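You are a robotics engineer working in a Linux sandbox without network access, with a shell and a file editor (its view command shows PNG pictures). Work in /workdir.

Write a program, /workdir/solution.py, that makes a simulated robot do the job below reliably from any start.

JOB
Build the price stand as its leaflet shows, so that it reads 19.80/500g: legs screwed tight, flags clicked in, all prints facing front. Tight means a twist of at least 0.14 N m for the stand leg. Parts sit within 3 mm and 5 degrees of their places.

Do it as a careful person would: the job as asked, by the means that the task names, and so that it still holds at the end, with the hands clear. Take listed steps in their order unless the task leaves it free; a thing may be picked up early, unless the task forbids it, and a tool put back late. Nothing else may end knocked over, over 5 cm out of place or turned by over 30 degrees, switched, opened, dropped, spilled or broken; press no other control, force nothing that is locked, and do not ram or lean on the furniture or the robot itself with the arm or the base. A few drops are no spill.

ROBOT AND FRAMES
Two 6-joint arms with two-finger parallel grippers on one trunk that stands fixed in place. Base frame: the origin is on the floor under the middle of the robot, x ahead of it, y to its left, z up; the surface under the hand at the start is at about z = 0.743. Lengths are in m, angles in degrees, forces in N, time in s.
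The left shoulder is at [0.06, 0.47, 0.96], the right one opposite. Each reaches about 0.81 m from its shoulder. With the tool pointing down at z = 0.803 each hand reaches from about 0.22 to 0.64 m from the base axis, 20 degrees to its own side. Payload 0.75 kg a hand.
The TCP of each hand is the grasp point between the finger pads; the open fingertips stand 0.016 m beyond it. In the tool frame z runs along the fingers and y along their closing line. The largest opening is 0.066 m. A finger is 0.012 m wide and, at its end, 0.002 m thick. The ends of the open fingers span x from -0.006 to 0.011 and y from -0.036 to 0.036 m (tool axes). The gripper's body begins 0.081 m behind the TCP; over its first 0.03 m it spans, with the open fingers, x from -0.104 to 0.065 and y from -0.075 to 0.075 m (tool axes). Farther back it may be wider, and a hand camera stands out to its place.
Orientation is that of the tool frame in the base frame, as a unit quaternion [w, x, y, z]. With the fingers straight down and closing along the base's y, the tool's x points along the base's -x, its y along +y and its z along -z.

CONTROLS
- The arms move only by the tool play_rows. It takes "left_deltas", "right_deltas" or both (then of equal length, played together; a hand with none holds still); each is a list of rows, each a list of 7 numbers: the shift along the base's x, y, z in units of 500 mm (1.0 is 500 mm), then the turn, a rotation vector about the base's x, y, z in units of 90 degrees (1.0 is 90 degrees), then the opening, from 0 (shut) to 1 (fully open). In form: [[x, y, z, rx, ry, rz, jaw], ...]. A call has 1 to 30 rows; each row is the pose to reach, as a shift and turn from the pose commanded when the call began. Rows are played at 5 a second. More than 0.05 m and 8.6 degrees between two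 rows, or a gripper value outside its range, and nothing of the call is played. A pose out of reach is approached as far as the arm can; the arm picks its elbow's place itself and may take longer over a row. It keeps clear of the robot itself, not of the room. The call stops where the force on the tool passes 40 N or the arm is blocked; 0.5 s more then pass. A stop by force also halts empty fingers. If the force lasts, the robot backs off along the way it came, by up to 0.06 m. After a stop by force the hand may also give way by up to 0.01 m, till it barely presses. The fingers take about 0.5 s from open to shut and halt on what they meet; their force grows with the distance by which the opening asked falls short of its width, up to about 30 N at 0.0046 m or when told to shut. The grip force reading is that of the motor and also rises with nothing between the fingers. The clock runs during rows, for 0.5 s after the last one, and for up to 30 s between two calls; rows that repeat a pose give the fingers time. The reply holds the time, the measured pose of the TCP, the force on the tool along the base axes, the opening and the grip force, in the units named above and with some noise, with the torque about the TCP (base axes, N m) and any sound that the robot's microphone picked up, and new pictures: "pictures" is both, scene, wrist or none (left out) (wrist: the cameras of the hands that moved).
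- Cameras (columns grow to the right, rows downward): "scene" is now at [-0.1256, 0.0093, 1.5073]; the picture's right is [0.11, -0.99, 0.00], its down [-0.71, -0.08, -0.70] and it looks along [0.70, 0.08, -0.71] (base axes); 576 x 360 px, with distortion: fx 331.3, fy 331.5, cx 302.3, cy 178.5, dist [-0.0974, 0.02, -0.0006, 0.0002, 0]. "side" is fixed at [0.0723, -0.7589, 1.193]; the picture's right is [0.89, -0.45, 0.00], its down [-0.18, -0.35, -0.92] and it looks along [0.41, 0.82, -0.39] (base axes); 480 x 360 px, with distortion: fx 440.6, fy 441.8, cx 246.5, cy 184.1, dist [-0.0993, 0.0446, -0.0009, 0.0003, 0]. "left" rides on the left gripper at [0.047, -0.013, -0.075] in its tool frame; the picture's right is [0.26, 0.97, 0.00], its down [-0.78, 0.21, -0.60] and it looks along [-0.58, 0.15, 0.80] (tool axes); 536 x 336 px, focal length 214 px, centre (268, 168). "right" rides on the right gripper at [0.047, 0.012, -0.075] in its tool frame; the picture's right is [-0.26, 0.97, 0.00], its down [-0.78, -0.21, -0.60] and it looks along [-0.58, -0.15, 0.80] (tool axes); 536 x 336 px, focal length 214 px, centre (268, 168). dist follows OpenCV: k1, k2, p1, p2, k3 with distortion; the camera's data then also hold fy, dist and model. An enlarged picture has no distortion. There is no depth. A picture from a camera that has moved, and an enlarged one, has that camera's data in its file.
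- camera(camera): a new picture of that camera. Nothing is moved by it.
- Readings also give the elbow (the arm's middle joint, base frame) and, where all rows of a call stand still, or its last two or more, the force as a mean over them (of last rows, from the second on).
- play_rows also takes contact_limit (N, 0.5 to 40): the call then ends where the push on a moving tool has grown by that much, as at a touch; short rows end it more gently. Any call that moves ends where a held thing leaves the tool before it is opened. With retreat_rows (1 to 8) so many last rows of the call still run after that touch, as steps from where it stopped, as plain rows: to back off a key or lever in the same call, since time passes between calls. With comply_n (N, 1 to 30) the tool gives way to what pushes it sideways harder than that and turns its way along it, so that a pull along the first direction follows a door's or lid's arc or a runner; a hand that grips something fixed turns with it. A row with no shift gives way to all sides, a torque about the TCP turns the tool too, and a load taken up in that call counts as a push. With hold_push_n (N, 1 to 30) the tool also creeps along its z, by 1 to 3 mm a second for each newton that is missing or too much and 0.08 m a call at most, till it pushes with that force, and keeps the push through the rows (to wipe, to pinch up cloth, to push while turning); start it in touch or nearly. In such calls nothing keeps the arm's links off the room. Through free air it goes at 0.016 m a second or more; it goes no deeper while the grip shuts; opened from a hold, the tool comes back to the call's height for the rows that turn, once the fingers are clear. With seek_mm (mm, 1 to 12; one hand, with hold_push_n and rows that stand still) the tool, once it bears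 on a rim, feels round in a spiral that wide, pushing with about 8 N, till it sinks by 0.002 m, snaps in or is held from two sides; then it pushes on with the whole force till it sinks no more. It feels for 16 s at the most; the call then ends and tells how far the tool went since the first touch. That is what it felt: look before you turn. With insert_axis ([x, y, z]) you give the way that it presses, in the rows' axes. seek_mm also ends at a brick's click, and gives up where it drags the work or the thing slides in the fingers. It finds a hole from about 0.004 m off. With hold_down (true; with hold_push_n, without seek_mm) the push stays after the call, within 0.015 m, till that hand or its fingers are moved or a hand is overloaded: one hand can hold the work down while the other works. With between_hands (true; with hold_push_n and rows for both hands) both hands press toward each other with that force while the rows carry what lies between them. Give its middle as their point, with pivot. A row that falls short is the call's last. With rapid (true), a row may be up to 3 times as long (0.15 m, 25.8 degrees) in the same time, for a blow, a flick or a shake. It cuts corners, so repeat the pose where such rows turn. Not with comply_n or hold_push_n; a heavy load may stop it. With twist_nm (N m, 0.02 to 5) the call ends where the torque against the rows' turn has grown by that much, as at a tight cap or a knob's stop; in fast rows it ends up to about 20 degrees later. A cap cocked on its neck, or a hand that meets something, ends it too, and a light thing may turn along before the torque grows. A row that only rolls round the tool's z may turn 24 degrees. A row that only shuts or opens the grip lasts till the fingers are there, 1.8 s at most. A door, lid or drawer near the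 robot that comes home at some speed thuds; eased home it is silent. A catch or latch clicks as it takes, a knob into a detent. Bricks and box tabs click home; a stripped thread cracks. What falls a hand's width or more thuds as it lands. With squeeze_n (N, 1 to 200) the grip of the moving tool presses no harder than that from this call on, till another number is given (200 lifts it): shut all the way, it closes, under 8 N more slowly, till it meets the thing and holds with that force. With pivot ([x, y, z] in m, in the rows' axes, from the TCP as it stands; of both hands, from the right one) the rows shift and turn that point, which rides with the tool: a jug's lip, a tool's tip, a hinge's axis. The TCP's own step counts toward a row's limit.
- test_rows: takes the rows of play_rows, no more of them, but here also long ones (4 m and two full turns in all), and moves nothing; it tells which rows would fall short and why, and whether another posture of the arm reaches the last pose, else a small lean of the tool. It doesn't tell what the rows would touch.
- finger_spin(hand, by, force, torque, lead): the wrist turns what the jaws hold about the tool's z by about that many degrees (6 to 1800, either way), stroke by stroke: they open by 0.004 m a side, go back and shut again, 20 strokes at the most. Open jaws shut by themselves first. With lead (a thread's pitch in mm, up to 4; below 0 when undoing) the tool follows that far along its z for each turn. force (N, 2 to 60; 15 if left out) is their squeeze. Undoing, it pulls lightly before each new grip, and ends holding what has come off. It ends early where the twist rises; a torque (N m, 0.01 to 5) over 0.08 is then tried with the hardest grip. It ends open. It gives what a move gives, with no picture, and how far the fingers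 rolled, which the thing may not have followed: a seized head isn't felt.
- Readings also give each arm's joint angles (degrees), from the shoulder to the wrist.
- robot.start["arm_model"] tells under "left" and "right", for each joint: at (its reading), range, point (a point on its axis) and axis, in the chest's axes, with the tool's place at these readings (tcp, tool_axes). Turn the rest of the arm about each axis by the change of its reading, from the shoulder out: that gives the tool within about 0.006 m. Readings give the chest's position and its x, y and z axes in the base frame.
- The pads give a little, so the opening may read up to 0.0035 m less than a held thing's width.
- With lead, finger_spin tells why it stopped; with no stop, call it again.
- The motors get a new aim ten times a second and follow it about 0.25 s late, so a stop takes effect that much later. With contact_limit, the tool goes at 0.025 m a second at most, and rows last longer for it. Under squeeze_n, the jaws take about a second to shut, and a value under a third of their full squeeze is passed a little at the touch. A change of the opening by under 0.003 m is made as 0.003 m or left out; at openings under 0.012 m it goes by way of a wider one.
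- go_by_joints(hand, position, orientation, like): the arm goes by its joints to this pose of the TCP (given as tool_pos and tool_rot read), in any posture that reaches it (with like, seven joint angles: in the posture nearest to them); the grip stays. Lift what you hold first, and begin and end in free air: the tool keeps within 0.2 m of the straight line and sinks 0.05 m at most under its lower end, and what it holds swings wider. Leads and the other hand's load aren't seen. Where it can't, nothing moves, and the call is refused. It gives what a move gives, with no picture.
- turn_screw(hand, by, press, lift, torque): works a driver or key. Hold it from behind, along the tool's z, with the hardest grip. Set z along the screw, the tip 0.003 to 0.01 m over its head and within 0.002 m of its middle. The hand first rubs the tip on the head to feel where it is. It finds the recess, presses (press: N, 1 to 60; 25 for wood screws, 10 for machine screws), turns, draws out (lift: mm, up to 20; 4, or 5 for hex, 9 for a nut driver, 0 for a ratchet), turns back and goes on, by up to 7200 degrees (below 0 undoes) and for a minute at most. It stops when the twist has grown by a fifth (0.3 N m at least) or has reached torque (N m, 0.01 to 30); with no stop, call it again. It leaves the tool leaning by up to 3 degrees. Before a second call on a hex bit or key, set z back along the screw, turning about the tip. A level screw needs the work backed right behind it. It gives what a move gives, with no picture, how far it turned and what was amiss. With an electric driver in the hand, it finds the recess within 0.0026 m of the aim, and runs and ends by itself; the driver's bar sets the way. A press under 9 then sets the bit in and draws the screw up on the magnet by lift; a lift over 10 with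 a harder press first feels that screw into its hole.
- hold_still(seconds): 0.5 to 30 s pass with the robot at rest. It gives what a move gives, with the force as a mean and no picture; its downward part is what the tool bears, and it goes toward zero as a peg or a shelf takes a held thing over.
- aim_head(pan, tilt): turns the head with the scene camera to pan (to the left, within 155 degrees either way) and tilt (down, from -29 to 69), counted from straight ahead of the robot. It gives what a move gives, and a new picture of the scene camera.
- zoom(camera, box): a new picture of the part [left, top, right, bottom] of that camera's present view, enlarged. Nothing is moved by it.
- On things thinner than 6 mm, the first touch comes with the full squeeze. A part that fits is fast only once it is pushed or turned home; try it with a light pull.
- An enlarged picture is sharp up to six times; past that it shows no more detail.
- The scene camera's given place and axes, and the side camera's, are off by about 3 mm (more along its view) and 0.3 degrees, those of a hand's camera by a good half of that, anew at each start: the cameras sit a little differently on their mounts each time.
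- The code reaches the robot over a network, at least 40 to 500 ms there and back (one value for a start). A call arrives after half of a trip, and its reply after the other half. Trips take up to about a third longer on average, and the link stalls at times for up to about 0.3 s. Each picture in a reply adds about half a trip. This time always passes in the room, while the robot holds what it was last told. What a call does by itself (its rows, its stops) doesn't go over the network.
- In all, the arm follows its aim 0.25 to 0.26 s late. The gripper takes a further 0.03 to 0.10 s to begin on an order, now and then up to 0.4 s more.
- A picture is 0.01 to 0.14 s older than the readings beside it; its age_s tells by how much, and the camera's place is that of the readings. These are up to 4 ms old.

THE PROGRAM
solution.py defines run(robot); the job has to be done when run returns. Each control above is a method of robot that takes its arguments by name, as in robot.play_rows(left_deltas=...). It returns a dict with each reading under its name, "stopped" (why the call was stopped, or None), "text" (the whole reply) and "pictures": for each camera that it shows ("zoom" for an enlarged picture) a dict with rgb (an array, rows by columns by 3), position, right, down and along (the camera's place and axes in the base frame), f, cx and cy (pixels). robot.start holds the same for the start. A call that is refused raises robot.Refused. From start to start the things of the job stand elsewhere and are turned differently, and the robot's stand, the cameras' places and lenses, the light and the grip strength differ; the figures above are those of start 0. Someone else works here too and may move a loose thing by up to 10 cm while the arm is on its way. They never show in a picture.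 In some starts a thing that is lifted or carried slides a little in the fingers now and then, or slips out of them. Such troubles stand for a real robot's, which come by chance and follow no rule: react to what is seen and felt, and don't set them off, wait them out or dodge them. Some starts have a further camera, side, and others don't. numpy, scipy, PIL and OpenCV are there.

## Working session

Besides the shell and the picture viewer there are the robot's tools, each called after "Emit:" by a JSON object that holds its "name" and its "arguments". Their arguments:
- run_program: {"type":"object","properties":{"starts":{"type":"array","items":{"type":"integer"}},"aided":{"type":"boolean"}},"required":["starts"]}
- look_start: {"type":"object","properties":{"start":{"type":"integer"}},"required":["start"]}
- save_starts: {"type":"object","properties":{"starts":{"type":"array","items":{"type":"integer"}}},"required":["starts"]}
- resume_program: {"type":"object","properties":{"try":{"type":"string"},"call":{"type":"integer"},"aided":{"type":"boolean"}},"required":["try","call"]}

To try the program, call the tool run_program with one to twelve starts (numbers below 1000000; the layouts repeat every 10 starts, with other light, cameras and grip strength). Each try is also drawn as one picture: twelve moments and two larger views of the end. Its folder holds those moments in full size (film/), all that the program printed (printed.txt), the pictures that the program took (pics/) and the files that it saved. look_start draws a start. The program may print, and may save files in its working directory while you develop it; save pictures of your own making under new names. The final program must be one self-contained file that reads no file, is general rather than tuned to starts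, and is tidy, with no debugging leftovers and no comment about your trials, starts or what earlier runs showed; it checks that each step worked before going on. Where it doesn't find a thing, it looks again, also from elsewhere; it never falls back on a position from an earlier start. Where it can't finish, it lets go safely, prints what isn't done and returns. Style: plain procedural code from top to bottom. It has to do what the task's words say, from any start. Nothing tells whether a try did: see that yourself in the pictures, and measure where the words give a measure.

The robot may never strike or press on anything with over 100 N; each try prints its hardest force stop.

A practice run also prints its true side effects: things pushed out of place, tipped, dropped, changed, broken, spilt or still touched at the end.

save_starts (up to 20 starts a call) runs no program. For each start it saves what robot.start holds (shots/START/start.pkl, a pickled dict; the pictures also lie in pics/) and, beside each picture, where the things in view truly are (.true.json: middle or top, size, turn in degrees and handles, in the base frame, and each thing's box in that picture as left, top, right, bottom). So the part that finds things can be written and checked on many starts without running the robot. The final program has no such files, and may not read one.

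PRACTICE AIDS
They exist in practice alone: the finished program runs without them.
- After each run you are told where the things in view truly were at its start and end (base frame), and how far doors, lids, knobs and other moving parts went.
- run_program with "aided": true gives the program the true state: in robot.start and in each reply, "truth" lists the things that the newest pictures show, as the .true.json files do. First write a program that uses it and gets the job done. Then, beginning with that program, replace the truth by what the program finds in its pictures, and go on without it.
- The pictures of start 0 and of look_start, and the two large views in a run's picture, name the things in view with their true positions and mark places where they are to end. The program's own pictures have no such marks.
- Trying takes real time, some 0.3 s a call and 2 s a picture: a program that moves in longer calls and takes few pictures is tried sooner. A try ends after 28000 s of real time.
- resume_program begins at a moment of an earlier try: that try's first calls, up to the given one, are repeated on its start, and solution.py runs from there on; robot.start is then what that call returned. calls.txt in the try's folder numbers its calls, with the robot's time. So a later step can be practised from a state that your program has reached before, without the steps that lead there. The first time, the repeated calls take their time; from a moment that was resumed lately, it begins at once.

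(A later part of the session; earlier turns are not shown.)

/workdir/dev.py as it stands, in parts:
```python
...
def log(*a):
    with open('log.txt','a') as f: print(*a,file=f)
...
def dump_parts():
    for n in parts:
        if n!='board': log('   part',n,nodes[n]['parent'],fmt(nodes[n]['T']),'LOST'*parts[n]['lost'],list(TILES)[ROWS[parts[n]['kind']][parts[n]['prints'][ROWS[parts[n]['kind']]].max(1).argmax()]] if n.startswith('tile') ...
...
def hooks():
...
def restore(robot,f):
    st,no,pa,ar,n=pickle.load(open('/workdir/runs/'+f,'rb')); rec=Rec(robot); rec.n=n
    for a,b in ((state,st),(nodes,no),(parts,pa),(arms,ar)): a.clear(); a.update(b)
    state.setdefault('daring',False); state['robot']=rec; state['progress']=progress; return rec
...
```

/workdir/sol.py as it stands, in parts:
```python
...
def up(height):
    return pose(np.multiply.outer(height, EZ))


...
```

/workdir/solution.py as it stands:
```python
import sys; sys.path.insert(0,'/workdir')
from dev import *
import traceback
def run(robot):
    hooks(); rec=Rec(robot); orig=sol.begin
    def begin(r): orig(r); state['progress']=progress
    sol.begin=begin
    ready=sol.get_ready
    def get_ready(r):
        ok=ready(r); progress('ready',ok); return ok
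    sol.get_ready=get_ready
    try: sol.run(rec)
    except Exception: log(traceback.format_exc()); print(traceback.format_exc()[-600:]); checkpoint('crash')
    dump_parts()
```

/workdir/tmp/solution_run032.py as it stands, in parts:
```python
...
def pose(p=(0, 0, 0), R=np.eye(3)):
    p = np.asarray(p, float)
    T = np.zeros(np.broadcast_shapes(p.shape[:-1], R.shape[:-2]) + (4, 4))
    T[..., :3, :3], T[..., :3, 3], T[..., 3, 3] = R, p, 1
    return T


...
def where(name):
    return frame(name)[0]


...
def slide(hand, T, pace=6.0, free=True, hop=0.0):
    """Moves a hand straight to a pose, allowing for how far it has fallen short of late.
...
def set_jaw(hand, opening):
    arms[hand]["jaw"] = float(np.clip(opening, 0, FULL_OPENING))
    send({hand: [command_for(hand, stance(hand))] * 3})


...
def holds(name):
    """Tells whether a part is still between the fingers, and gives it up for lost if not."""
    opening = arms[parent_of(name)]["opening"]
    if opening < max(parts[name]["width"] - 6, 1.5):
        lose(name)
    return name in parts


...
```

```bash
cd /workdir && wc -l src/*.py && cat src/p4.py
```

```text
   362 src/p1.py
   620 src/p2.py
   286 src/p3.py
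   197 src/p4.py
   436 src/p5.py
   529 src/p6.py
   256 src/p7.py
  2686 total


# ---------------------------------------------------------------------------- choosing grasps

LIFT, BACK_OFF, FINGER_GAP, GUARD_GAP, HELD_LEEWAY = 35.0, 45.0, 4.5, 3.0, 2.5
SKEWS = {"leg": (), "rail": (10, 18), "card": (3, 5, 7, 10)}
EASY_SKEW = {"rail": 10, "card": 4}
HOLDER_DEPTH = {"card": 17.0, "star": PIN_LENGTH, "round": PIN_LENGTH}


def grasp_table(kind):
    """All grasps of a kind of part, as tool poses in its frame with their width and cost."""
    if kind.startswith("tile"):
        width = float(kind[4:])
        grips = [(EX, 10, (0, 0, 18), 2, 0), (EX, 10, (0, 0, 0), 4, 2),
                 (EY, width, (0, 0, 17), 3, 0.3), (EY, width, (0, 0, 17), 0, 0.8),
                 (EY, width, (0, 0, 0), 3, 0.6), (EY, width, (0, 0, 0), 0, 1.1),
                 (EY, width, (0, 0, -17), 3, 3), (EY, width, (0, 0, -17), 0, 3.5),
                 (EZ, 56, (0, 0, 0), 3, 1.5), (EZ, 56, (0, 0, 0), 0, 2)]
    elif kind == "leg":
        grips = [(EY, 18, (0, 0, 35), 5, 0)]
    elif kind == "rail":
        grips = [(EX, 38, (0, y, 24), 3, abs(y) / 6) for y in (0, -15, 15, -30, 30)]
    elif kind == "card":
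        spots = [(0, 111)] + [(s * y, z) for s in (-1, 1)
                              for y, z in ((25, 111), (50, 111), (80, 111), (80, 80))]
        grips = [(EX, 5, (0, y, z), 2, abs(y) / 30) for y, z in spots]
    else:
        grips = [(EX, 5, (0, 0, 118), 5, 0), (EY, 14, (0, 0, 30), 3, 6)]
    poses, widths, costs = [], [], []
    for axis, width, point, depth, cost in grips:
        for z in rot(np.outer(np.arange(0, 360, 10) * DEG, axis)) @ np.roll(axis, 1):
            for y in (axis, -axis):
                R = np.c_[np.cross(y, z), y, z]
                poses.append(pose(point + depth * z - R @ FINGERTIP, R))
                widths.append(width)
                costs.append(cost)
    poses = np.array(poses)
    own = placed_boxes(np.eye(4), SHAPES[kind]["boxes"])
    keep = gaps(apply(poses, PALM_BALLS[:, :3]), PALM_BALLS[:, 3], own) > 4
    return dict(kind=kind, T=poses[keep], width=np.array(widths)[keep], cost=np.array(costs)[keep],
                leeway=np.zeros(keep.sum()))


GRASPS = {kind: grasp_table(kind) for kind in SHAPES if kind not in ("board", "foot")}


def alike(kind, T):
    """The poses that make no difference to a part's job: a leg may be turned about its axis."""
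    if kind != "leg":
        return T[None]
    level = np.arctan2(-T[2, 0], T[2, 1]) + np.pi / 2 if abs(T[2, 2]) < 0.7 else 0
    return T @ turn(EZ, level + np.arange(0, 360, 15 if abs(T[2, 2]) > 0.7 else 180) * DEG)


def stance_costs(hand, T, widths, leeway, boxes):
    """What it costs to come to these tool poses open and to rise from them; inf if it cannot.
    The leeway, in mm and degrees, is how far a pose may eat into the margins."""
    cost, leeway = np.full(len(T), np.inf), np.maximum(leeway, 1.2 * state["daring"])
    k = np.flatnonzero(T[:, 2, 2] < 0.2 + DEG * leeway)
    if len(k) == 0:
        return cost
    q = joints_at(hand, np.stack([T[k], T[k] @ up(-BACK_OFF / 3), T[k] @ up(-BACK_OFF),
                                  up(LIFT) @ T[k]]))
    room = joint_room(q).min(0)
    fine = (room > -DEG * leeway[k]) & (np.nan_to_num(np.ptp(q, axis=0).max(1), nan=9) < 40 * DEG)
    k, q, room = k[fine], q[:, fine], room[fine]
    for width in np.unique(widths[k]):
        balls = tool_balls(hand, min(width + 2 * FINGER_GAP, FULL_OPENING))
        i = np.flatnonzero(widths[k] == width)
        gap = np.full(len(i), 30.0)
        for stage in q:
            if len(i):
                gap = np.minimum(gap, clearance(hand, stage[i], balls, boxes, False))
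                fine = gap > 0.3 - leeway[k[i]]
                i, gap = i[fine], gap[fine]
        tilt = np.arccos(np.clip(-T[k[i], 2, 2], -1, 1))
        cost[k[i]] = (3 * np.maximum(1 - gap / 7, 0) ** 2 + (tilt / (70 * DEG)) ** 2
                      + 1.5 * np.maximum(1 - room[i] / (20 * DEG), 0) ** 2)
    return cost


def grasp_costs(table, T, boxes, wanted=None, skews=()):
    """Cost and tool pose of each hand's grasps of a part at pose T. A skewed grasp meets the
    part at an angle, and the part swings square as it is lifted."""
    kind, skews = table["kind"], np.r_[0, skews, np.negative(skews)]
    strain = (skews / EASY_SKEW.get(kind, 7)) ** 2
    leans = twist(np.outer(skews * DEG, np.r_[0, 0, 0, EX]), FINGERTIP - 4 * EZ)
    cost = np.full((2, len(table["T"])), np.inf)
    tools, squares = np.zeros((2,) + cost.shape + (4, 4))
    for h, hand in enumerate(HANDS):
        k = np.arange(cost.shape[1]) if wanted is None else np.flatnonzero(wanted[h])
        if len(k):
            square = alike(kind, T)[None] @ table["T"][k, None]
            options = (square[:, :, None] @ leans).reshape(len(k), -1, 4, 4)
            widths, leeway = np.repeat([table["width"][k], table["leeway"][k]], options.shape[1], 1)
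            costs = stance_costs(hand, options.reshape(-1, 4, 4), widths, leeway, boxes)
            costs = (costs.reshape(len(k), -1, len(skews)) + strain).reshape(len(k), -1)
            best, each = costs.argmin(1), np.arange(len(k))
            cost[h, k] = costs[each, best] + table["cost"][k] / 2
            tools[h, k], squares[h, k] = options[each, best], square[each, best // len(skews)]
    return cost, tools, squares


def resting_poses(kind):
    """The ways a part can be set down on the origin."""
    if kind.startswith("tile"):
        ways = [(up(28), 30), (up(5) @ turn(EY, 90 * DEG), 45), (up(5) @ turn(EY, -90 * DEG), 45)]
    elif kind == "leg":
        ways = [(np.eye(4), 360), (pose((-30, 0, 13.9)) @ turn(EY, 96.6 * DEG), 45)]
    elif kind == "rail":
        ways = [(np.eye(4), 15)]
    else:
        ways = []
    return [turn(EZ, a * DEG) @ T for T, step in ways for a in range(0, 360, step)]


def set_down_places(name, boxes):
    """Poses in a holder or on the free part of the board, where a part can wait."""
    kind = parts[name]["kind"]
    if kind in HOLDER_DEPTH:
        others = solids(["board", name])
        return [T for parent, T in seats(kind) if parent == "board" and (
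            T[0, 0] > 0.99 or kind != "card") and overlap(kind, T, others) < 0]
    raised = [(T, half) for T, half in boxes if inv(T)[2, 3] + half @ np.abs(T[:3, 2]) > 1]
    grid = np.array([(x, y, 6.0) for x in range(-135, 121, 15) for y in range(-170, 171, 10)])
    free = np.minimum(gaps(grid[:, None], np.array([25.0]), raised) + 25, 48)
    spots, (count, spacing) = [], (200, 14) if kind == "rail" else (12, 65)
    for k in np.argsort(-free + 0.03 * grid[:, 0]):
        if free[k] > 24 and all(np.linalg.norm(grid[k] - spot) > spacing for spot in spots):
            spots.append(grid[k])
    ways = resting_poses(kind)
    poses = np.array([pose(spot * (1, 1, 0)) @ T for spot in spots[:count] for T in ways])
    if len(poses) == 0:
        return []
    balls = part_balls(SHAPES[kind])
    middles = apply(poses, balls[:, :3])
    return list(poses[(gaps(middles, balls[:, 3], raised) > (3 if state["daring"] else 6))
                      & (middles[:, :, 0].min(1) > -153)])


def first_grasps(name, boxes):
    """The grasps that a part can be taken by now, or the one that it is held by."""
    table = GRASPS[parts[name]["kind"]]
    if held(name):
        hand, grip = parent_of(name), inv(nodes[name]["T"])
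        table = dict(table, T=np.vstack([[grip], table["T"]]), cost=np.r_[3, table["cost"]],
                     width=np.r_[parts[name]["width"], table["width"]],
                     leeway=np.r_[HELD_LEEWAY, table["leeway"]])
        costs = np.full((2, len(table["T"])), np.inf)
        costs[HANDS.index(hand), 0] = 0
        return table, costs, *np.tile(where(hand), (2,) + costs.shape + (1, 1))
    free = np.outer([not arms[hand]["held"] for hand in HANDS], np.ones(len(table["T"])))
    sunk = overlap(table["kind"], where(name), solids([name])) > 4
    skews = SKEWS.get(table["kind"], (3, 6) if sunk else (5, 10))
    return table, *grasp_costs(table, where(name), boxes, free, skews)


def plan(name, goal, without=(), keep_free=None):
    """The first step of the cheapest way to bring a part to its goal, with at most three
    set-downs; None if there is no way. With boxes to keep free, the step is a set-down."""
    boxes = obstacles([name, *without])
    table, taking, tools, squares = first_grasps(name, boxes)
    for hand, tool in parts[name]["failed grasps"]:
        h = HANDS.index(hand)
        taking[h] += 4 * (angle(inv(tool) @ tools[h]) < 25 * DEG) * (not held(name))
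    if not np.isfinite(taking.min()):
        return None

    def penalty(T):
        return 6 * sum(np.abs(apply(T, EX * 20) - apply(old, EX * 20)).max() < 12
                       for old in parts[name]["failed places"]) * held(name)

    boxes += keep_free or []
    giving = 2 * grasp_costs(table, goal, boxes)[0]
    total = taking + giving + (np.inf if keep_free else penalty(goal))
    target = [goal] * taking.size
    if total.min() > 9 + 6 * held(name):
        places = set_down_places(name, boxes)
        wanted = np.isfinite(taking) | np.isfinite(giving)
        costs = [grasp_costs(table, T, boxes, wanted)[0] for T in places]
        onward = np.array([5 + (cost + giving).min() for cost in costs])
        if places and min(total.min(), (np.min(costs + taking, (1, 2)) + onward).min()) > 20:
            costs = [grasp_costs(table, T, boxes)[0] for T in places]
            for _ in range(2):
                via = np.min(costs + onward[:, None, None], 0)
                onward = np.minimum(onward, 5 + np.min(costs + via, (1, 2)))
        for T, cost, rest in zip(places, costs, onward):
            own = taking + cost + penalty(T) + (min(rest, 40) if keep_free or held(name) else rest)
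            target = [T if better else old for better, old in zip((own < total).ravel(), target)]
            total = np.minimum(own, total)
    if not np.isfinite(total.min()):
        return None
    h, k = np.unravel_index(total.argmin(), total.shape)
    target = target[total.argmin()]
    return dict(hand=HANDS[h], tool=tools[h, k], square=squares[h, k], width=table["width"][k],
                cost=total.min(), target=target, final=target is goal)
```

```bash
cd /workdir && sed -n 1,235p src/p1.py
```

```text
"""Builds the price stand of the leaflet so that it reads 19.80/500g.

Lengths are in mm. Poses are 4 x 4 matrices in the frame of the work board: its origin is the
middle of the board's top, x points away from the robot, y to the left and z up.
"""
import cv2
import numpy as np
from scipy.optimize import linear_sum_assignment
from scipy.spatial.transform import Rotation

DEG = np.pi / 180
EX, EY, EZ = np.eye(3)
HANDS = ("left", "right")
OTHER = {"left": "right", "right": "left"}
SIDE = {"left": 1, "right": -1}
rng = np.random.default_rng(0)


# ---------------------------------------------------------------------------- poses

def unit(v):
    return v / np.maximum(np.linalg.norm(v, axis=-1, keepdims=True), 1e-12)


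def rot(v):
    v = np.array(v, float)
    return Rotation.from_rotvec(v.reshape(-1, 3)).as_matrix().reshape(v.shape[:-1] + (3, 3))


def rotvec(R):
    return Rotation.from_matrix(R.reshape(-1, 3, 3)).as_rotvec().reshape(R.shape[:-2] + (3,))


def pose(p=(0, 0, 0), R=np.eye(3)):
    p = np.asarray(p, float)
    T = np.zeros(np.broadcast_shapes(p.shape[:-1], R.shape[:-2]) + (4, 4))
    T[..., :3, :3], T[..., :3, 3], T[..., 3, 3] = R, p, 1
    return T


def turn(axis, angle):
    return pose(R=rot(np.multiply.outer(angle, axis)))


def up(height):
    return pose(np.multiply.outer(height, EZ))


def inv(T):
    R = np.swapaxes(T[..., :3, :3], -1, -2)
    return pose(-(R @ T[..., :3, 3:])[..., 0], R)


def apply(T, points):
    points = np.asarray(points, float)
    shift = T[..., :3, 3] if points.ndim == 1 else T[..., None, :3, 3]
    return points @ np.swapaxes(T[..., :3, :3], -1, -2) + shift


def twist(d, centre=np.zeros(3)):
    """The motion that turns by d[3:] about the centre and shifts by d[:3]."""
    d = np.asarray(d, float)
    return pose(centre + d[..., :3], rot(d[..., 3:])) @ pose(-centre)


def between(A, B, centre):
    """The shift of the centre and the turn that take pose A to pose B."""
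    M = B @ inv(A)
    return np.concatenate([apply(M, centre) - centre, rotvec(M[..., :3, :3])], -1)


def adjoint(T):
    R = T[:3, :3]
    return np.block([[R, np.cross(T[:3, 3], R.T).T], [np.zeros((3, 3)), R]])


def angle(R):
    return np.arccos(np.clip((np.trace(R[..., :3, :3], axis1=-2, axis2=-1) - 1) / 2, -1, 1))


# ---------------------------------------------------------------------------- shapes
# An edge sample is a row of point, tangent and the normals of the two faces that meet there.
# A box is (x0, x1, y0, y1, z0, z1). A lathe is (x, y, [(radius, z), ...]) from the bottom up.

def line(a, b, n1, n2):
    a, b = np.array(a, float), np.array(b, float)
    length = np.linalg.norm(b - a)
    count = max(1, round(length - 1.5))
    part = (0.75 + (np.arange(count) + 0.5) / count * (length - 1.5)) / length
    return np.c_[a + part[:, None] * (b - a), np.tile(np.r_[unit(b - a), n1, n2], (count, 1))]


def arc(centre, radius, start, end, n1, n2):
    """Each normal is given by its outward and its upward part."""
    count = max(2, int(radius * (end - start)))
    a = start + (np.arange(count) + 0.5) / count * (end - start)
    out = np.c_[np.cos(a), np.sin(a), 0 * a]
    return np.c_[centre + radius * out, np.cross(EZ, out),
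                 n1[0] * out + n1[1] * EZ, n2[0] * out + n2[1] * EZ]


def rim(x0, x1, y0, y1, z, radius=0, face=1, hole=False):
    r, top = radius, face * EZ
    edges = [line((x, y0 + r, z), (x, y1 - r, z), top, top if hole else s * EX)
             for x, s in ((x0, -1), (x1, 1))]
    edges += [line((x0 + r, y, z), (x1 - r, y, z), top, top if hole else s * EY)
              for y, s in ((y0, -1), (y1, 1))]
    corners = ((x1 - r, y1 - r), (x0 + r, y1 - r), (x0 + r, y0 + r), (x1 - r, y0 + r))
    if radius > 2:
        edges += [arc(c + (z,), r, k * np.pi / 2, (k + 1) * np.pi / 2, (0, face), (1, 0))
                  for k, c in enumerate(corners)]
    return np.vstack(edges)


def block(x0, x1, y0, y1, z0, z1, radius=0):
    edges = [rim(x0, x1, y0, y1, z1, radius), rim(x0, x1, y0, y1, z0, radius, -1)]
    if radius == 0:
        edges += [line((x, y, z0), (x, y, z1), s * EX, t * EY)
                  for x, s in ((x0, -1), (x1, 1)) for y, t in ((y0, -1), (y1, 1))]
    return np.vstack(edges)


def plate(outline, half):
    """The edges of both faces of an upright plate with this outline in y and z."""
    edges = []
    for a, b in zip(outline, np.roll(outline, -1, 0)):
        out = unit(np.array([0, b[1] - a[1], a[0] - b[0]]))
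        edges += [line((s * half, *a), (s * half, *b), s * EX, out) for s in (-1, 1)]
    return np.vstack(edges)


def make_shape(edges, boxes, lathes=(), colour=None):
    """Boxes hold the whole part, for collisions; cores lie inside it and hide its own edges."""
    edges, boxes = list(edges), [np.array(b, float) for b in boxes]
    cores = [b + np.tile([0.8, -0.8], 3) for b in boxes]
    for x, y, profile in lathes:
        profile = np.array(profile, float)
        steps = np.diff(np.r_[[(0, profile[0, 1])], profile, [(0, profile[-1, 1])]], axis=0)
        normals = unit(steps[:, ::-1] * (1, -1))
        for (r, z), n1, n2 in zip(profile, normals, normals[1:]):
            bend = n1[0] * n2[1] - n1[1] * n2[0]
            if bend < 0:
                n1 = n2 = (1, 0)
            if abs(bend) > 0.3:
                edges.append(arc((x, y, z), r, 0, 2 * np.pi, n1, n2))
        for (r0, z0), (r1, z1) in zip(profile, profile[1:]):
            if z1 > z0:
                r, c = max(r0, r1), 0.7 * min(r0, r1)
                boxes.append(np.array([x - r, x + r, y - r, y + r, z0, z1]))
                cores.append(np.array([x - c, x + c, y - c, y + c, z0, z1 - 0.5]))
    boxes = np.array(boxes)
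    low, high = boxes[:, ::2].min(0), boxes[:, 1::2].max(0)
    corners = np.array([(x, y, z) for x in (low[0], high[0]) for y in (low[1], high[1])
                        for z in (low[2], high[2])])
    return dict(edges=np.vstack(edges), boxes=boxes, cores=np.array(cores), lathes=lathes,
                colour=colour, corners=corners, centre=(low + high) / 2,
                radius=float(np.linalg.norm(high - low) / 2))


def limbs(lathes, eye):
    """The outlines of turned parts as they are seen from the eye."""
    edges = [np.zeros((0, 12))]
    for x, y, profile in lathes:
        bearing, distance = np.arctan2(eye[1] - y, eye[0] - x), np.hypot(eye[0] - x, eye[1] - y)
        for (r0, z0), (r1, z1) in zip(profile, profile[1:]):
            if r0 == r1 and distance > 2 * r0:
                for a in bearing + np.array([-1, 1]) * np.arccos(r0 / distance):
                    out = np.array([np.cos(a), np.sin(a), 0])
                    foot = (x, y, 0) + r0 * out
                    edges.append(line(foot + z0 * EZ, foot + z1 * EZ, unit(eye - foot), out))
    return np.vstack(edges)


MAT_TOP, TABLE_TOP = -8.0, -11.0
FOOT_TOP, STUD_TOP, STUD_Y = 12.0, 24.0, 80.0
LEG_SHOULDER, LEG_TOP = 50.0, 63.0
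RAIL_TOP, POCKET_DEPTH, SLOT_DEPTH, PIN_LENGTH = 34.0, 14.2, 14.2, 12.0
POCKET_X, SLOT_X, HOLE_Y = -9.0, 11.0, 136.0
POCKETS = {"yuan": (102, 30), "one": (68, 30), "nine": (34, 30), "point": (7, 16),
           "eight": (-20, 30), "zero": (-54, 30), "weight": (-95, 44)}
RACK_SLOTS = [(x, y) for x in range(-116, 117, 58) for y in (-225, 225)]


def board_shape():
    fixtures = [((-135, 136, y - 29, y + 29, 0, 11.8), 2) for y in (-225.4, 225.4)]
    fixtures += [((-140, -110, y - 15, y + 15, 0, 16), 4) for y in (-60, 60)]
    fixtures += [((129.5, 150.5, -105, 105, 0, 17.8), 3)]
    edges = [rim(-160, 160, -260, 260, 0, 12), rim(-170, 230, -290, 290, MAT_TOP, 16)]
    edges += [block(*box, radius) for box, radius in fixtures]
    edges += [rim(x - 6, x + 6, y - 16, y + 16, 11.8, hole=True) for x, y in RACK_SLOTS]
    slabs = [(-160, 160, -260, 260, -40, 0), (-170, 230, -290, 290, -40, MAT_TOP)]
    return make_shape(edges, slabs + [box for box, _ in fixtures])


def foot_shape():
    stud = [(4, FOOT_TOP), (4, STUD_TOP - 1), (3, STUD_TOP)]
    return make_shape([block(-42.5, 42.5, -110, 110, 0, 11.4, 15)],
                      [(-42.5, 42.5, -100, 100, 0, FOOT_TOP), (-33, 33, -110, 110, 0, FOOT_TOP)],
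                      [(0, y, stud) for y in (-STUD_Y, STUD_Y)], "dark")


def leg_shape():
    profile = [(14, 0), (14, 16), (9, 20), (9, LEG_SHOULDER), (5, LEG_SHOULDER),
               (5, LEG_TOP - 2), (3.5, LEG_TOP)]
    return make_shape([], [], [(0, 0, profile)], "steel")


def rail_shape():
    box = (-19, 19, -150, 150, 0, RAIL_TOP)
    edges = [block(*box, 2), rim(SLOT_X - 3.1, SLOT_X + 3.1, -95.7, 95.7, RAIL_TOP, hole=True)]
    edges += [rim(POCKET_X - 5.7, POCKET_X + 5.7, y - w / 2 - 0.4, y + w / 2 + 0.4, RAIL_TOP,
                  hole=True) for y, w in POCKETS.values()]
    edges += [arc((0, y, RAIL_TOP), 4.76, 0, 2 * np.pi, (0, 1), (0, 1)) for y in (-HOLE_Y, HOLE_Y)]
    return make_shape(edges, [box], colour="dark")


def tile_shape(width):
    box = (-5, 5, -width / 2, width / 2, -28, 28)
    return make_shape([block(*box)], [box], colour="yellow")


def card_shape():
    """The card with both sides of the thin gold line that runs round its print."""
    box, edges = (-2.5, 2.5, -95, 95, 0, 125), []
    for d in (-0.6, 0.6):
        edges += [line((-2.5, -90, z + d), (-2.5, 90, z + d), -EX, -EX) for z in (63, 122)]
        edges += [line((-2.5, y + d, 65), (-2.5, y + d, 120), -EX, -EX) for y in (-92, 92)]
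    return make_shape([block(*box)] + edges, [box], colour="red")


def flag_shape(radii, colour):
    a = np.arange(len(radii)) * 2 * np.pi / len(radii)
    outline = np.c_[np.cos(a), np.sin(a)] * np.array(radii)[:, None] + (0, 112)
    r = max(radii)
    head = [(-2.5, 2.5, -r * w, r * w, 112 - r * h, 112 + r * h)
```

```bash
cd /workdir && sed -n 235,275p src/p1.py; sed -n 1,300p src/p5.py
```

```text
    head = [(-2.5, 2.5, -r * w, r * w, 112 - r * h, 112 + r * h)
            for w, h in ((1, 0.45), (0.8, 0.8), (0.45, 1))]
    stem = [(3.5, -PIN_LENGTH), (4.5, 1.5 - PIN_LENGTH), (4.5, 0), (7, 0), (7, 39), (3, 46),
            (3, 112 - r)]
    shape = make_shape([plate(outline, 2)], head, [(0, 0, stem)], colour)
    shape["cores"][:3] = (-1.2, 1.2, -15, 15, 97, 127)
    rounded = np.abs(shape["edges"][:, 2] - 43) < 10
    return dict(shape, edges=shape["edges"][~rounded])


SHAPES = {
    "board": board_shape(), "foot": foot_shape(), "leg": leg_shape(), "rail": rail_shape(),
    "star": flag_shape([30.7, 23] * 12, "orange"), "round": flag_shape([28] * 40, "green"),
    "card": card_shape(), **{f"tile{width}": tile_shape(width) for width in (16, 30, 44)},
}
# The rest of the workplace: table, leaflets, the tray side, and the bin with its walls and sign.
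SURROUNDINGS = np.array([(-215, 600, -900, 900, -80, TABLE_TOP), (420, 600, -900, 900, -40, 900),
                         (255, 600, -275, 900, -40, 330), (250, 600, -900, -510, -40, 330),
                         (-150, 600, 345, 900, -40, 60), (-165, 55, 320, 900, -40, 9),
                         (-150, 160, -900, -322, -40, 7), (-135, 5, -900, -345, -40, 86),
                         (59, 69, -900, -331, -40, 48), (100, 108, -900, -329, -40, 100),
                         (137, 149, -900, -376, -40, 166), (-200, 600, -900, -590, -40, 90)], float)
# The robot's own deck with the margin that the arms keep from it, in the base frame.
DECK = np.array([(-300, 184, -630, 630, 600, 845)], float)


# ---------------------------------------------------------------------------- the arms

CHAIN = (((0, 0, 0), EZ), ((0, 0, 0), EY), ((59.55, 0, 300), EY), ((0, 0, 300), EZ),
         ((0, 0, 0), EY), ((0, 0, 0), EZ))
HAND_LENGTH, FULL_OPENING = 199.7, 66.0
FINGERTIP = np.array([2.25, 0, 16])
JOINT_RANGE = np.radians([(-170, 170), (-100, 66), (14, 170), (-150, 150), (10, 121), (-170, 170)])


def shoulder(hand):
    return np.array([60, 470 * SIDE[hand], 960.0])


def joint_signs(hand):
    return np.array([-SIDE[hand], 1, 1, -SIDE[hand], 1, -SIDE[hand]])


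# ---------------------------------------------------------------------------- finding things

COUNTS = {"card": 1, "star": 1, "round": 1, "rail": 1, "foot": 1,
          "tile44": 1, "tile30": 8, "tile16": 1, "leg": 2}
BONUS = {"lying": 0.0, "leaning": -0.1}
WORK_AREA = np.array([(x, y, 0.0) for x in (-235, 270) for y in (-370, 370)])


def outline_of(shape):
    """Some of the edge samples of a shape, with its turned parts taken as prisms."""
    edges = [shape["edges"]]
    for x, y, profile in shape["lathes"]:
        for (r0, z0), (r1, z1) in zip(profile, profile[1:]):
            for a in np.arange(12 if z1 - z0 > 3 else 0) * 30:
                out, n1, n2 = rot(np.outer((a + np.array([0, -15, 15])) * DEG, EZ)) @ EX
                edges.append(line((x, y, z0) + r0 * out, (x, y, z1) + r1 * out, n1, n2))
    edges = np.vstack(edges)
    edges = edges[(edges[:, 6:9] * edges[:, 9:]).sum(1) < 0.99]
    return edges[::len(edges) // (280 if shape["lathes"] else 80)]


OUTLINES = {kind: outline_of(shape) for kind, shape in SHAPES.items()}


def tint(view, colour):
    """How far each pixel has a colour, from 0 to 1."""
    r, g, b = np.moveaxis(view["tones"] ** 2, 2, 0)
    most = np.maximum(r, g)
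    u, v = (g - b) / most, (r - g) / most
    tests = {"yellow": (u - 0.8 * v - 0.25, v + 0.14, 0.33 - v),
             "orange": (u - 0.18, v - 0.33, 0.75 - v), "red": (v - 0.65, 0.18 - u),
             "green": (u - 0.3, -v - 0.48), "steel": (0 * u - 0.02, 0.1 - np.hypot(u, v) / 2),
             "dark": (0.62 - most / np.median(most), 0.25 - np.abs(u), 0.25 - np.abs(v))}
    return np.clip(0.5 + np.min(tests[colour], 0) / 0.1, 0, 1)


def open_pixels(view, names):
    """The pixels that show neither the robot nor the named parts."""
    mask = np.ones(view["rgb"].shape[:2], np.float32)
    for name in names:
        for box in shape_of(name)["boxes"] + np.tile([-1, 1], 3):
            points = [(x, y, z) for x in box[:2] for y in box[2:4] for z in box[4:]]
            pixels, depth = project(view, apply(where(name), points))
            if depth.min() > 10:
                cv2.fillConvexPoly(mask, cv2.convexHull(np.int32(pixels.round())), 0)
    middles, radii = view["balls"]
    for pixel, depth, radius in zip(*project(view, middles), radii):
        if depth > radius + 15:
            cv2.circle(mask, np.int32(pixel).tolist(), int(view["f"] * 1.2 * radius / depth), 0, -1)
    return mask


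def outline_scores(view, kind, T, layers, blur):
    """How well the outlines of a part at these poses lie on edges and enclose its colour."""
    edges, scores = OUTLINES[kind], []
    points, n1, n2 = edges[:, :3], edges[:, 6:9], edges[:, 9:]
    sharp = (n1 * n2).sum(1) < 0.8
    for T in np.array_split(T, len(T) // 2000 + 1):
        eye = apply(inv(T), view["T"][:3, 3])
        one, two = (eye @ n.T > (points * n).sum(1) for n in (n1, n2))
        i, j = np.nonzero((one != two) | (one & sharp))
        on, along, inside = (project(view, apply(T, points + d)[i, j])[0]
                             for d in (0, edges[:, 3:6], -2 * (n1 + n2)))
        within, beyond = (sample(layers, p, cv2.BORDER_CONSTANT) for p in (inside, 2 * on - inside))
        value = edge_agreement(view, on, unit(along - on), blur) + within[:, 0]
        value -= 0.5 * beyond[:, 0] * (one != two)[i, j]
        scores.append(np.bincount(i, within[:, 1] * value, len(T))
                      / np.bincount(i, 0.75 * within[:, 1] + 0.25, len(T)))
    return np.concatenate(scores)


def terrain(points, names):
    """The height of the table, or of the named parts, under each point."""
    heights = np.full(len(points), TABLE_TOP)
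    for T, half in solids([name for name in parts if name not in names]):
        over = (np.abs(apply(T, points)[:, :2]) < half[:2]).all(1)
        heights[over] = np.maximum(heights[over], inv(T)[2, 3] + half[2])
    return heights


def lying_poses(kind):
    """The ways a loose part can rest over the origin, and whether each is a leaning one."""
    tilts = {"leg": (0, 96.6), "foot": (0,), "rail": (0, 90), "card": (90, 70, 45),
             "star": (92,), "round": (92,)}.get(kind, (0, 90, 25, 45, 65))
    ways = [(turn(EY, tilt * DEG), "leaning" if 0 < tilt < 90 else "lying",
             360 if tilt % 90 else 180) for tilt in tilts]
    ways += [(turn(EX, 90 * DEG), "lying", 180)] * kind.startswith("tile")
    shape, poses = SHAPES[kind], []
    for T, rest, span in ways:
        T = T @ pose(-shape["centre"])
        T = up(-apply(T, shape["edges"][:, :3])[:, 2].min()) @ T
        step = 15 if shape["radius"] < 60 else 6
        poses += [(turn(EZ, a * DEG) @ T, rest) for a in range(0, span, step)]
    return poses


def seats(kind):
    """The holders that a kind of part can sit in, as the parts they belong to and poses there."""
    if kind.startswith("tile"):
        places = [("board", (x, y, 29)) for x, y in RACK_SLOTS]
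        places += [("rail", (POCKET_X, y, RAIL_TOP - POCKET_DEPTH + 28))
                   for y, width in POCKETS.values() if width >= int(kind[4:])]
    elif kind in ("star", "round"):
        places = [(parent, (x, s * y, z)) for s in (-1, 1)
                  for parent, x, y, z in (("board", -125, 60, 16),
                                          ("rail", 0, HOLE_Y, RAIL_TOP + 1))]
    else:
        places = {"card": [("board", (140, 0, 1)), ("rail", (SLOT_X, 0, RAIL_TOP - SLOT_DEPTH))],
                  "leg": [("foot", (0, y, FOOT_TOP + 4)) for y in (-STUD_Y, STUD_Y)],
                  "rail": [("foot", (0, 0, FOOT_TOP + LEG_SHOULDER))], "foot": []}[kind]
    yaws = np.arange(0, 180, 12) if kind in ("star", "round") else (0,)
    return [(parent, pose(p) @ turn(EZ, a * DEG)) for parent, p in places for a in yaws
            if known(parent) and (parent != "rail" or parts["rail"]["seated"])]


def heart_of(kind):
    """The point in the midst of a part's colour."""
    return np.array((0, 0, 112.0)) if kind in ("star", "round") else SHAPES[kind]["centre"]


def candidates(view, kind, aim, reach):
    """The best different poses for a part that shows within a reach of a point in the view."""
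    shape, layers, scale = SHAPES[kind], layers_for(view, kind), pixels_per_mm(view, aim)
    step = max(3, shape["radius"] / 12)
    grid = np.meshgrid(*(np.arange(a, b, step) for a, b in WORK_AREA[::3, :2].T), 0)
    grid = np.reshape(grid, (3, -1)).T
    grid[:, 2] = terrain(grid, ["board"] + ["foot"] * known("foot"))
    raised = np.c_[grid[:, :2], terrain(grid, ["rail"] * known("rail"))]
    grid = np.vstack([grid, raised[raised[:, 2] > grid[:, 2]]])
    ray = unit(aim - view["T"][:3, 3])
    grid = grid[np.linalg.norm(np.cross(grid - aim, ray), axis=1) < reach + shape["radius"]]
    busy = 5 * scale * np.linalg.norm(edge_field(view, 0), axis=2) * layers[..., 1]
    seeds = cv2.GaussianBlur(busy if kind == "leg" else layers[..., 0], (0, 0), 3 * scale)
    poses = [where(parent) @ T for parent, T in seats(kind)]
    rests = [parent for parent, _ in seats(kind)]
    for T, rest in lying_poses(kind):
        pixels = project(view, grid + apply(T, heart_of(kind)))[0]
        shows = sample(seeds, pixels, cv2.BORDER_CONSTANT) > 0.4
        poses += list(pose(grid[shows]) @ T)
        rests += [rest] * shows.sum()
    poses, rests = np.reshape(poses, (-1, 4, 4)), np.array(rests)
    near = np.linalg.norm(np.cross(apply(poses, heart_of(kind)) - aim, ray), axis=1) < reach
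    if not near.any():
        return []
    poses, rests = poses[near], rests[near]
    scores = outline_scores(view, kind, poses, layers, round(max(1, step * scale / 2.5), 1))
    scores += np.array([BONUS.get(rest, 0.25) for rest in rests]) * (0.3 if kind == "leg" else 1)
    scores += 0.012 * np.minimum(terrain(apply(poses, shape["centre"]), ["board"]), 0)
    order, best = np.argsort(-scores)[:8000], []
    poses, rests, scores = poses[order], rests[order], scores[order]
    hearts, axes = apply(poses, heart_of(kind)), np.abs(poses[:, :3, :3])
    left = np.ones(len(order), bool)
    while left.any() and len(best) < 80:
        k = left.argmax()
        best.append(dict(kind=kind, T=poses[k], score=scores[k], rest=str(rests[k]),
                         heart=hearts[k]))
        left &= ((np.linalg.norm(hearts - hearts[k], axis=1) > 4 * step) | (rests != rests[k])
                 | ((np.abs(axes - axes[k]).max((1, 2)) > 0.4) & (reach < 200)))
    return best


def plainly_seated(guess):
    return guess["rest"] not in BONUS and guess["score"] > 1.25


def layers_for(view, kind):
    """For each pixel, whether it has a kind's colour and whether it is still to be explained."""
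    grounds = [name for name in ("board", "rail", "foot") if known(name)]
    covers = [name for name in parts if known(name) and name not in grounds]
    free = open_pixels(view, covers + ["rail"] * (kind == "foot" and known("rail")))
    if kind == "leg":
        for name in grounds:
            edges = seen_edges(view, shape_of(name), where(name), [], 3000, False)
            for pixel in project(view, edges[:, :3])[0]:
                cv2.circle(free, np.int32(pixel.round()).tolist(), 2, 0, -1)
    return np.dstack([tint(view, SHAPES[kind]["colour"]) * free, free]).astype(np.float32)


def settle(view, guess):
    """Refines a candidate in a close view. Returns it with its fit and a mark of its worth."""
    kind, T, shape = guess["kind"], guess["T"], SHAPES[guess["kind"]]
    centre, layers, boxes = apply(T, shape["centre"]), layers_for(view, kind), screens()
    size, loose = max(3, shape["radius"] / 15), guess["rest"] in BONUS
    spread = LOOSE * ((size, size, 0.6, 0.8, 0.8, 8 if size < 4 else 3) if guess["rest"] == "lying"
                      else (4, 4, 2, 10, 10, 10))
    prior = doubt("board" if loose else guess["rest"], view["camera"], centre)
    prior += np.diag(spread ** 2) if loose else spread_at(centre, 1.5 * PLAY[kind], heel(kind, T))

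    def score(d, cov):
        blur = power_of_two(pixels_per_mm(view, centre) * np.sqrt(cov[0, 0]) / 3)
        return (outline_scores(view, kind, twist(d, centre) @ T, layers, blur)
                - 0.004 * (d @ np.linalg.inv(prior) * d).sum(1))

    if loose:
        d = search(score, np.zeros(6), prior, 4, 150)
        T, centre = twist(d, centre) @ T, centre + d[:3]
        prior = np.diag(np.minimum(spread, LOOSE * (1, 1, 1, 3, 3, 2)) ** 2)
    fit = fit_edges([view], shape, T, centre, prior, boxes)
    if fit is None or (loose and overlap(kind, fit["T"], boxes) > 4):
        return None
    outline = outline_scores(view, kind, fit["T"][None], layers, 1.0)[0]
    hull = cv2.convexHull(np.float32(project(view, apply(fit["T"], shape["corners"]))[0]))
    mark = fit["support"] + outline / (1.2 if kind == "leg" else 2) + BONUS.get(guess["rest"], 0.2)
    return dict(guess, fit=fit, spread=spread, outline=outline, mark=mark,
                area=cv2.contourArea(hull))


def overlap(kind, T, boxes):
    """How deep a part at pose T would reach into the boxes."""
    points = apply(T, OUTLINES[kind][:, :3])
    return max((half - np.abs(apply(B, points))).min(1).max() for B, half in boxes)


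def missing(kind):
    return COUNTS[kind] - sum(part["kind"] == kind and not part["lost"] for part in parts.values())


def find_in(view, kinds, aim):
    """Looks for the missing parts of these kinds in a view, and at each likely spot closely."""
    def best_first(view, aim, reach):
        guesses = [g for kind in kinds if missing(kind) for g in candidates(view, kind, aim, reach)]
        return sorted(guesses, key=lambda g: -g["score"] - plainly_seated(g))

    camera, tried, failures = view["camera"], [], 0
    for spot in best_first(view, aim, 1000):
        kind, shape = spot["kind"], SHAPES[spot["kind"]]
        pixel = project(view, spot["heart"][None])[0]
        reach = 0.6 * shape["radius"]
        apart = reach * pixels_per_mm(view, spot["heart"])
        if any(np.linalg.norm(pixel - old) < apart for old in tried):
            continue
        faint = spot["score"] < (0.25 if kind == "leg" else 0.5)
        if failures > 7 or faint or not any(map(missing, kinds)):
            break
        if tried and sample(layers_for(view, kind), pixel)[0, 1] < 0.5 and kind != "leg":
            continue
        tried.append(pixel)
        region = round_about(apply(spot["T"], shape["centre"]), shape["radius"] + 15)
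        close = snap(camera, box_round(camera, region))
        rivals = best_first(close, spot["heart"], reach)
        sorts = [(g["kind"], g["rest"]) for g in rivals]
        rivals = [g for k, g in enumerate(rivals) if k < 3
                  or (g["score"] > rivals[0]["score"] - 0.35 and sorts[k] not in sorts[:k])]
        rivals += [dict(g, T=twist(np.r_[0, 0, 0, np.pi * EZ], g["heart"]) @ g["T"])
                   for g in rivals if g["kind"] == "rail"]
        rivals = [r for r in (settle(close, g) for g in rivals) if r]
        best = max(rivals, key=lambda r: r["mark"] + 0.3 * (np.log(r["area"]) + plainly_seated(r)),
                   default=None)
        if best and best["fit"]["support"] > 0.65 and best["mark"] > 1.25 and (
                best["outline"] > 0.85 or not best["kind"].startswith("tile")):
            adopt(close, best)
        else:
            failures += 1


def adopt(view, find):
    """Enters a find among the parts, under the first name of its kind that is free."""
    kind, fit, rest = find["kind"], find["fit"], find["rest"]
    names = [kind] if COUNTS[kind] == 1 else [f"{kind} {k}" for k in range(COUNTS[kind])]
    name = next(name for name in names if name not in parts or parts[name]["lost"])
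    ways = [np.eye(4), turn(EZ, np.pi)] if kind in ("foot", "card", "star", "round") else []
    about = max(ways, key=lambda way: front_mark(view, name, fit["T"] @ way), default=np.eye(4))
    T = fit["T"] @ about
    if kind == "foot":
        flat = pose(T[:3, 3] * (1, 1, 0)) @ turn(EZ, np.arctan2(T[1, 0], T[0, 0]))
        put_part(name, kind, flat, 5 * SLIDING)
    else:
        put_part(name, kind, T, find["spread"])
    if rest not in BONUS:
        pin_down(name, rest, inv(where(rest)) @ find["T"] @ about, True)
    parts[name].update({"prints": np.zeros((len(TILES), 4)), "failed grasps": [],
                        "failed places": []})
    absorb(name, view["camera"], middle(name), inv(view["T"]) @ T, fit["info"], fit["pull"])
    read_tile(view, name, T)


def front_mark(view, name, T):
    """How well a view bears out that a part's front is where pose T has it."""
    if name == "foot":
        return T[:3, 0] @ (where(name)[:3, 0] if name in parts else EX)
    facing = -np.sign(apply(inv(T), view["T"][:3, 3])[0])
    if name == "card":
        return facing
    points = [(-2.5 * facing, y, z) for y in range(-12, 13) for z in range(104, 121)]
    colours = sample(view["rgb"], project(view, apply(T, points))[0])
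    return facing * ((colours.min(1) > 0.7 * colours.max(1)).mean() - 0.08)


# ---------------------------------------------------------------------------- reading the tiles
# Each tile gathers evidence for every print and for each of the four ways round that it can be.

TILES = {"yuan": "Y", "one": "1", "nine": "9", "point": ".", "eight": "8", "zero": "0",
         "weight": "/500g", "three": "3", "five": "5", "seven": "7"}
FLIPS = [np.eye(4)] + [turn(axis, np.pi) for axis in (EX, EY, EZ)]
FACES = ((pose((-5, 0, 0), np.c_[-EY, EZ, -EX]), 56), (pose((0, 0, 28), np.c_[-EY, EX, EZ]), 10))
YUAN = np.array([[(-9, 21), (0, 7.5)], [(9, 21), (0, 7.5)], [(0, 7.5), (0, -10)],
                 [(-6.5, 5), (6.5, 5)], [(-6.5, -2.3), (6.5, -2.3)]])
# The large digits are strokes between the corners of a seven-segment figure.
```

```bash
cd /workdir && grep CHECKPOINT runs/037_start171/log.txt | tr '\n' ';' && cat > tmp/x8.py <<'EOF'
import sys; sys.path.insert(0,'/workdir')
from dev import *
import traceback
RUN,CK='037_start171','weight'
DROPS={'star':(0,0,0)}     # part: shift after the lift before the fingers open
def run(robot):
    hooks(); rec=restore(robot,RUN+'/ck_%s.pkl'%CK)
    _take=sol.take
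    def take(name,step,ok):
        r=_take(name,step,ok)
        if r and name in DROPS:
            hand=step['hand']; d=DROPS.pop(name)
            if any(d): slide(hand,pose(d)@where(hand))
            log('@@ DROP',name); set_jaw(hand,30); slide(hand,up(25)@where(hand)); set_jaw(hand,0); sol.holds(name); return False
        return r
    sol.take=take; sol.fit_leg=lambda item: True; sol.clear_rail_room=lambda: None; sol.get_ready=lambda r: True
    try: sol.run(rec)
    except Exception: log(traceback.format_exc()); print(traceback.format_exc()[-600:])
    dump_parts()
EOF
cp tmp/x8.py solution.py
```

```text
CHECKPOINT ready 40;CHECKPOINT left leg 186;CHECKPOINT right leg 343;CHECKPOINT rail 382;CHECKPOINT yuan 458;CHECKPOINT one 593;CHECKPOINT nine 629;CHECKPOINT point 667;CHECKPOINT eight 706;CHECKPOINT zero 742;CHECKPOINT weight 783;CHECKPOINT card 824;CHECKPOINT star 882;CHECKPOINT round 921;CHECKPOINT click 965;CHECKPOINT straight 979;
```

Emit:
{"name": "resume_program", "arguments": {"try": "037_start171", "call": 783}}

```text
start 171: the program ran to its end; ended at 1344 s after 236 calls; force stops 0; side effects: none; picture: runs/038_start171/film.png
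truly, at the start (base frame, m): tile rail middle [0.535, -0.01, 0.768], turned -90.0 degrees; yuan tile middle [0.414, -0.189, 0.779], turned 123.0 degrees; number one tile middle [0.659, 0.212, 0.748], turned -84.0 degrees; number nine tile middle [0.527, -0.188, 0.779], turned -118.0 degrees; point tile middle [0.571, -0.235, 0.78], turned -90.0 degrees; number eight tile middle [0.471, 0.267, 0.771], turned -22.0 degrees; number zero tile middle [0.308, -0.139, 0.779], turned -67.0 degrees; weight tile middle [0.455, 0.215, 0.78], turned -90.0 degrees; red name card middle [0.595, -0.01, 0.814], turned -90.0 degrees; stand leg middle [0.359, 0.123, 0.762], turned -84.0 degrees; stand leg middle [0.369, -0.157, 0.762], turned -70.0 degrees; orange star flag middle [0.33, 0.05, 0.832], turned -90.0 degrees; green round flag middle [0.33, -0.07, 0.831], turned -90.0 degrees; number three tile middle [0.397, 0.215, 0.78], turned -90.0 degrees; number five tile middle [0.339, -0.235, 0.78], turned -90.0 degrees; stand foot middle [0.43, -0.01, 0.763], turned -90.0 degrees
truly, at the end (base frame, m): tile rail middle [0.43, -0.009, 0.83], turned -90.0 degrees; yuan tile middle [0.421, 0.093, 0.861], turned -90.0 degrees; number one tile middle [0.421, 0.059, 0.861], turned -90.0 degrees; number nine tile middle [0.421, 0.025, 0.861], turned -90.0 degrees; point tile middle [0.421, -0.002, 0.861], turned -90.0 degrees; number eight tile middle [0.421, -0.03, 0.861], turned -90.0 degrees; number zero tile middle [0.421, -0.063, 0.861], turned -90.0 degrees; weight tile middle [0.421, -0.104, 0.861], turned -90.0 degrees; red name card middle [0.441, -0.009, 0.895], turned -90.0 degrees; stand leg middle [0.43, 0.071, 0.795], turned 29.0 degrees; stand leg middle [0.43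, -0.089, 0.795], turned -95.0 degrees; orange star flag middle [0.43, 0.127, 0.913], turned -90.0 degrees; green round flag middle [0.43, -0.145, 0.911], turned -90.0 degrees; clear divider middle [0.39, -0.436, 0.79], turned 0.0 degrees; clear divider middle [0.39, -0.398, 0.79], turned 0.0 degrees; clear divider middle [0.39, -0.474, 0.79], turned 0.0 degrees
```

```bash
cd /workdir; awk '/@@ DROP/,/PROGRESS star/' runs/038_start171/log.txt | grep -v "^  look\|^  move" | cut -c1-210 | head -30; tail -22 runs/038_start171/log.txt | head -2
```

```text
@@ DROP star
## 866 t=1175 lose star
## 866 t=1175 survey
### 871 t=1179 adopt {kind=star rest=board mark=1.90}
## 871 survey -> None cpu 1
## 871 t=1179 plan star [-24.1 136.4  97.9  -0.   -0.4  -0. ]
## 871 plan -> {hand=left tool=[-125.2   58.3  145.7  127.3  127.    -0.1] width=5 cost=0.00 target=[-24.1 136.4  97.9  -0.   -0.4  -0. ] final=True} cpu 0
## 871 t=1179 grip star {hand=left tool=[-125.2   58.3  145.7  127.3  127.    -0.1] width=5 cost=0.00 target=[-24.1 136.4  97.9  -0.   -0.4  -0. ] final=True} <function carry_out.<locals>.<lambda> at 0x7f54e299
## 885 grip -> True cpu 2
## 888 t=1197 plan star [-24.1 136.3  97.9  -0.   -0.5  -0. ]
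## 888 plan -> {hand=left tool=[-123.8   58.   179.   127.6  126.7    0.2] width=5 cost=3.00 target=[-24.1 136.3  97.9  -0.   -0.5  -0. ] final=True} cpu 0
## 888 t=1197 put star rail [  0. 136.  36.   0.   0.   0.] 10.00
### 892 t=1201 guard_rail right
### 897 guard_rail -> None cpu 1
### 910 t=1223 let_go star rail [ -0. 136.  36.   0.   0.   0.] True
### 915 let_go -> None cpu 0
## 915 put -> True cpu 3
# 915 fit -> True cpu 9
PROGRESS star True 1228.5
CHECKPOINT straight 1018
# 1018 t=1341 card_lean
```

```bash
cd /workdir && sed -i "s/^DROPS=.*/DROPS={'star':(10,55,40),'round':(15,-70,70)}/" tmp/x8.py && cp tmp/x8.py solution.py
```

```text
(no output)
```

Emit:
{"name": "resume_program", "arguments": {"try": "037_start171", "call": 783}}

```text
start 171: the program ran to its end; ended at 1530 s after 233 calls; force stops 0; side effects: none; picture: runs/039_start171/film.png
truly, at the start (base frame, m): tile rail middle [0.535, -0.01, 0.768], turned -90.0 degrees; yuan tile middle [0.414, -0.189, 0.779], turned 123.0 degrees; number one tile middle [0.659, 0.212, 0.748], turned -84.0 degrees; number nine tile middle [0.527, -0.188, 0.779], turned -118.0 degrees; point tile middle [0.571, -0.235, 0.78], turned -90.0 degrees; number eight tile middle [0.471, 0.267, 0.771], turned -22.0 degrees; number zero tile middle [0.308, -0.139, 0.779], turned -67.0 degrees; weight tile middle [0.455, 0.215, 0.78], turned -90.0 degrees; red name card middle [0.595, -0.01, 0.814], turned -90.0 degrees; stand leg middle [0.359, 0.123, 0.762], turned -84.0 degrees; stand leg middle [0.369, -0.157, 0.762], turned -70.0 degrees; orange star flag middle [0.33, 0.05, 0.832], turned -90.0 degrees; green round flag middle [0.33, -0.07, 0.831], turned -90.0 degrees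; number three tile middle [0.397, 0.215, 0.78], turned -90.0 degrees; number five tile middle [0.339, -0.235, 0.78], turned -90.0 degrees; stand foot middle [0.43, -0.01, 0.763], turned -90.0 degrees
truly, at the end (base frame, m): tile rail middle [0.43, -0.009, 0.83], turned -90.0 degrees; yuan tile middle [0.421, 0.093, 0.861], turned -90.0 degrees; number one tile middle [0.421, 0.059, 0.861], turned -90.0 degrees; number nine tile middle [0.421, 0.025, 0.861], turned -89.0 degrees; point tile middle [0.421, -0.003, 0.861], turned -90.0 degrees; number eight tile middle [0.422, -0.03, 0.861], turned -90.0 degrees; number zero tile middle [0.422, -0.063, 0.861], turned -90.0 degrees; weight tile middle [0.422, -0.105, 0.861], turned -90.0 degrees; red name card middle [0.441, -0.009, 0.895], turned -90.0 degrees; stand leg middle [0.43, 0.071, 0.795], turned 29.0 degrees; stand leg middle [0.43, -0.089, 0.795], turned -95.0 degrees; orange star flag middle [0.341, 0.104, 0.828], turned -90.0 degrees; green round flag middle [0.33, -0.07, 0.831], turned -90.0 degrees; clear divider middle [0.39, -0.436, 0.79], turned 0.0 degrees; clear divider middle [0.39, -0.398, 0.79], turned 0.0 degrees; clear divider middle [0.39, -0.474, 0.79], turned 0.0 degrees
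```

```bash
cd /workdir && awk '/@@ DROP/,/XXXX/' runs/039_start171/log.txt | grep -v "^  look\|^  move\|^   part" | cut -c1-190 | head -60; ls runs/039_start171/film
```

```text
@@ DROP star
## 861 t=1175 lose star
## 861 t=1175 survey
## 891 survey -> None cpu 5
## 891 t=1248 survey
## 922 survey -> None cpu 5
## 922 t=1320 survey
## 954 survey -> None cpu 5
## 954 t=1393 survey
## 984 survey -> None cpu 5
## 984 t=1459 survey
## 1015 survey -> None cpu 6
# 1015 fit -> False cpu 29
PROGRESS star False 1526.0
CHECKPOINT star 1015
>> 1016 Not done: star, round
00_1076s.png
01_1133s.png
02_1133s.png
03_1194s.png
04_1260s.png
05_1260s.png
06_1329s.png
07_1329s.png
08_1401s.png
09_1475s.png
10_1475s.png
11_1530s.png
```

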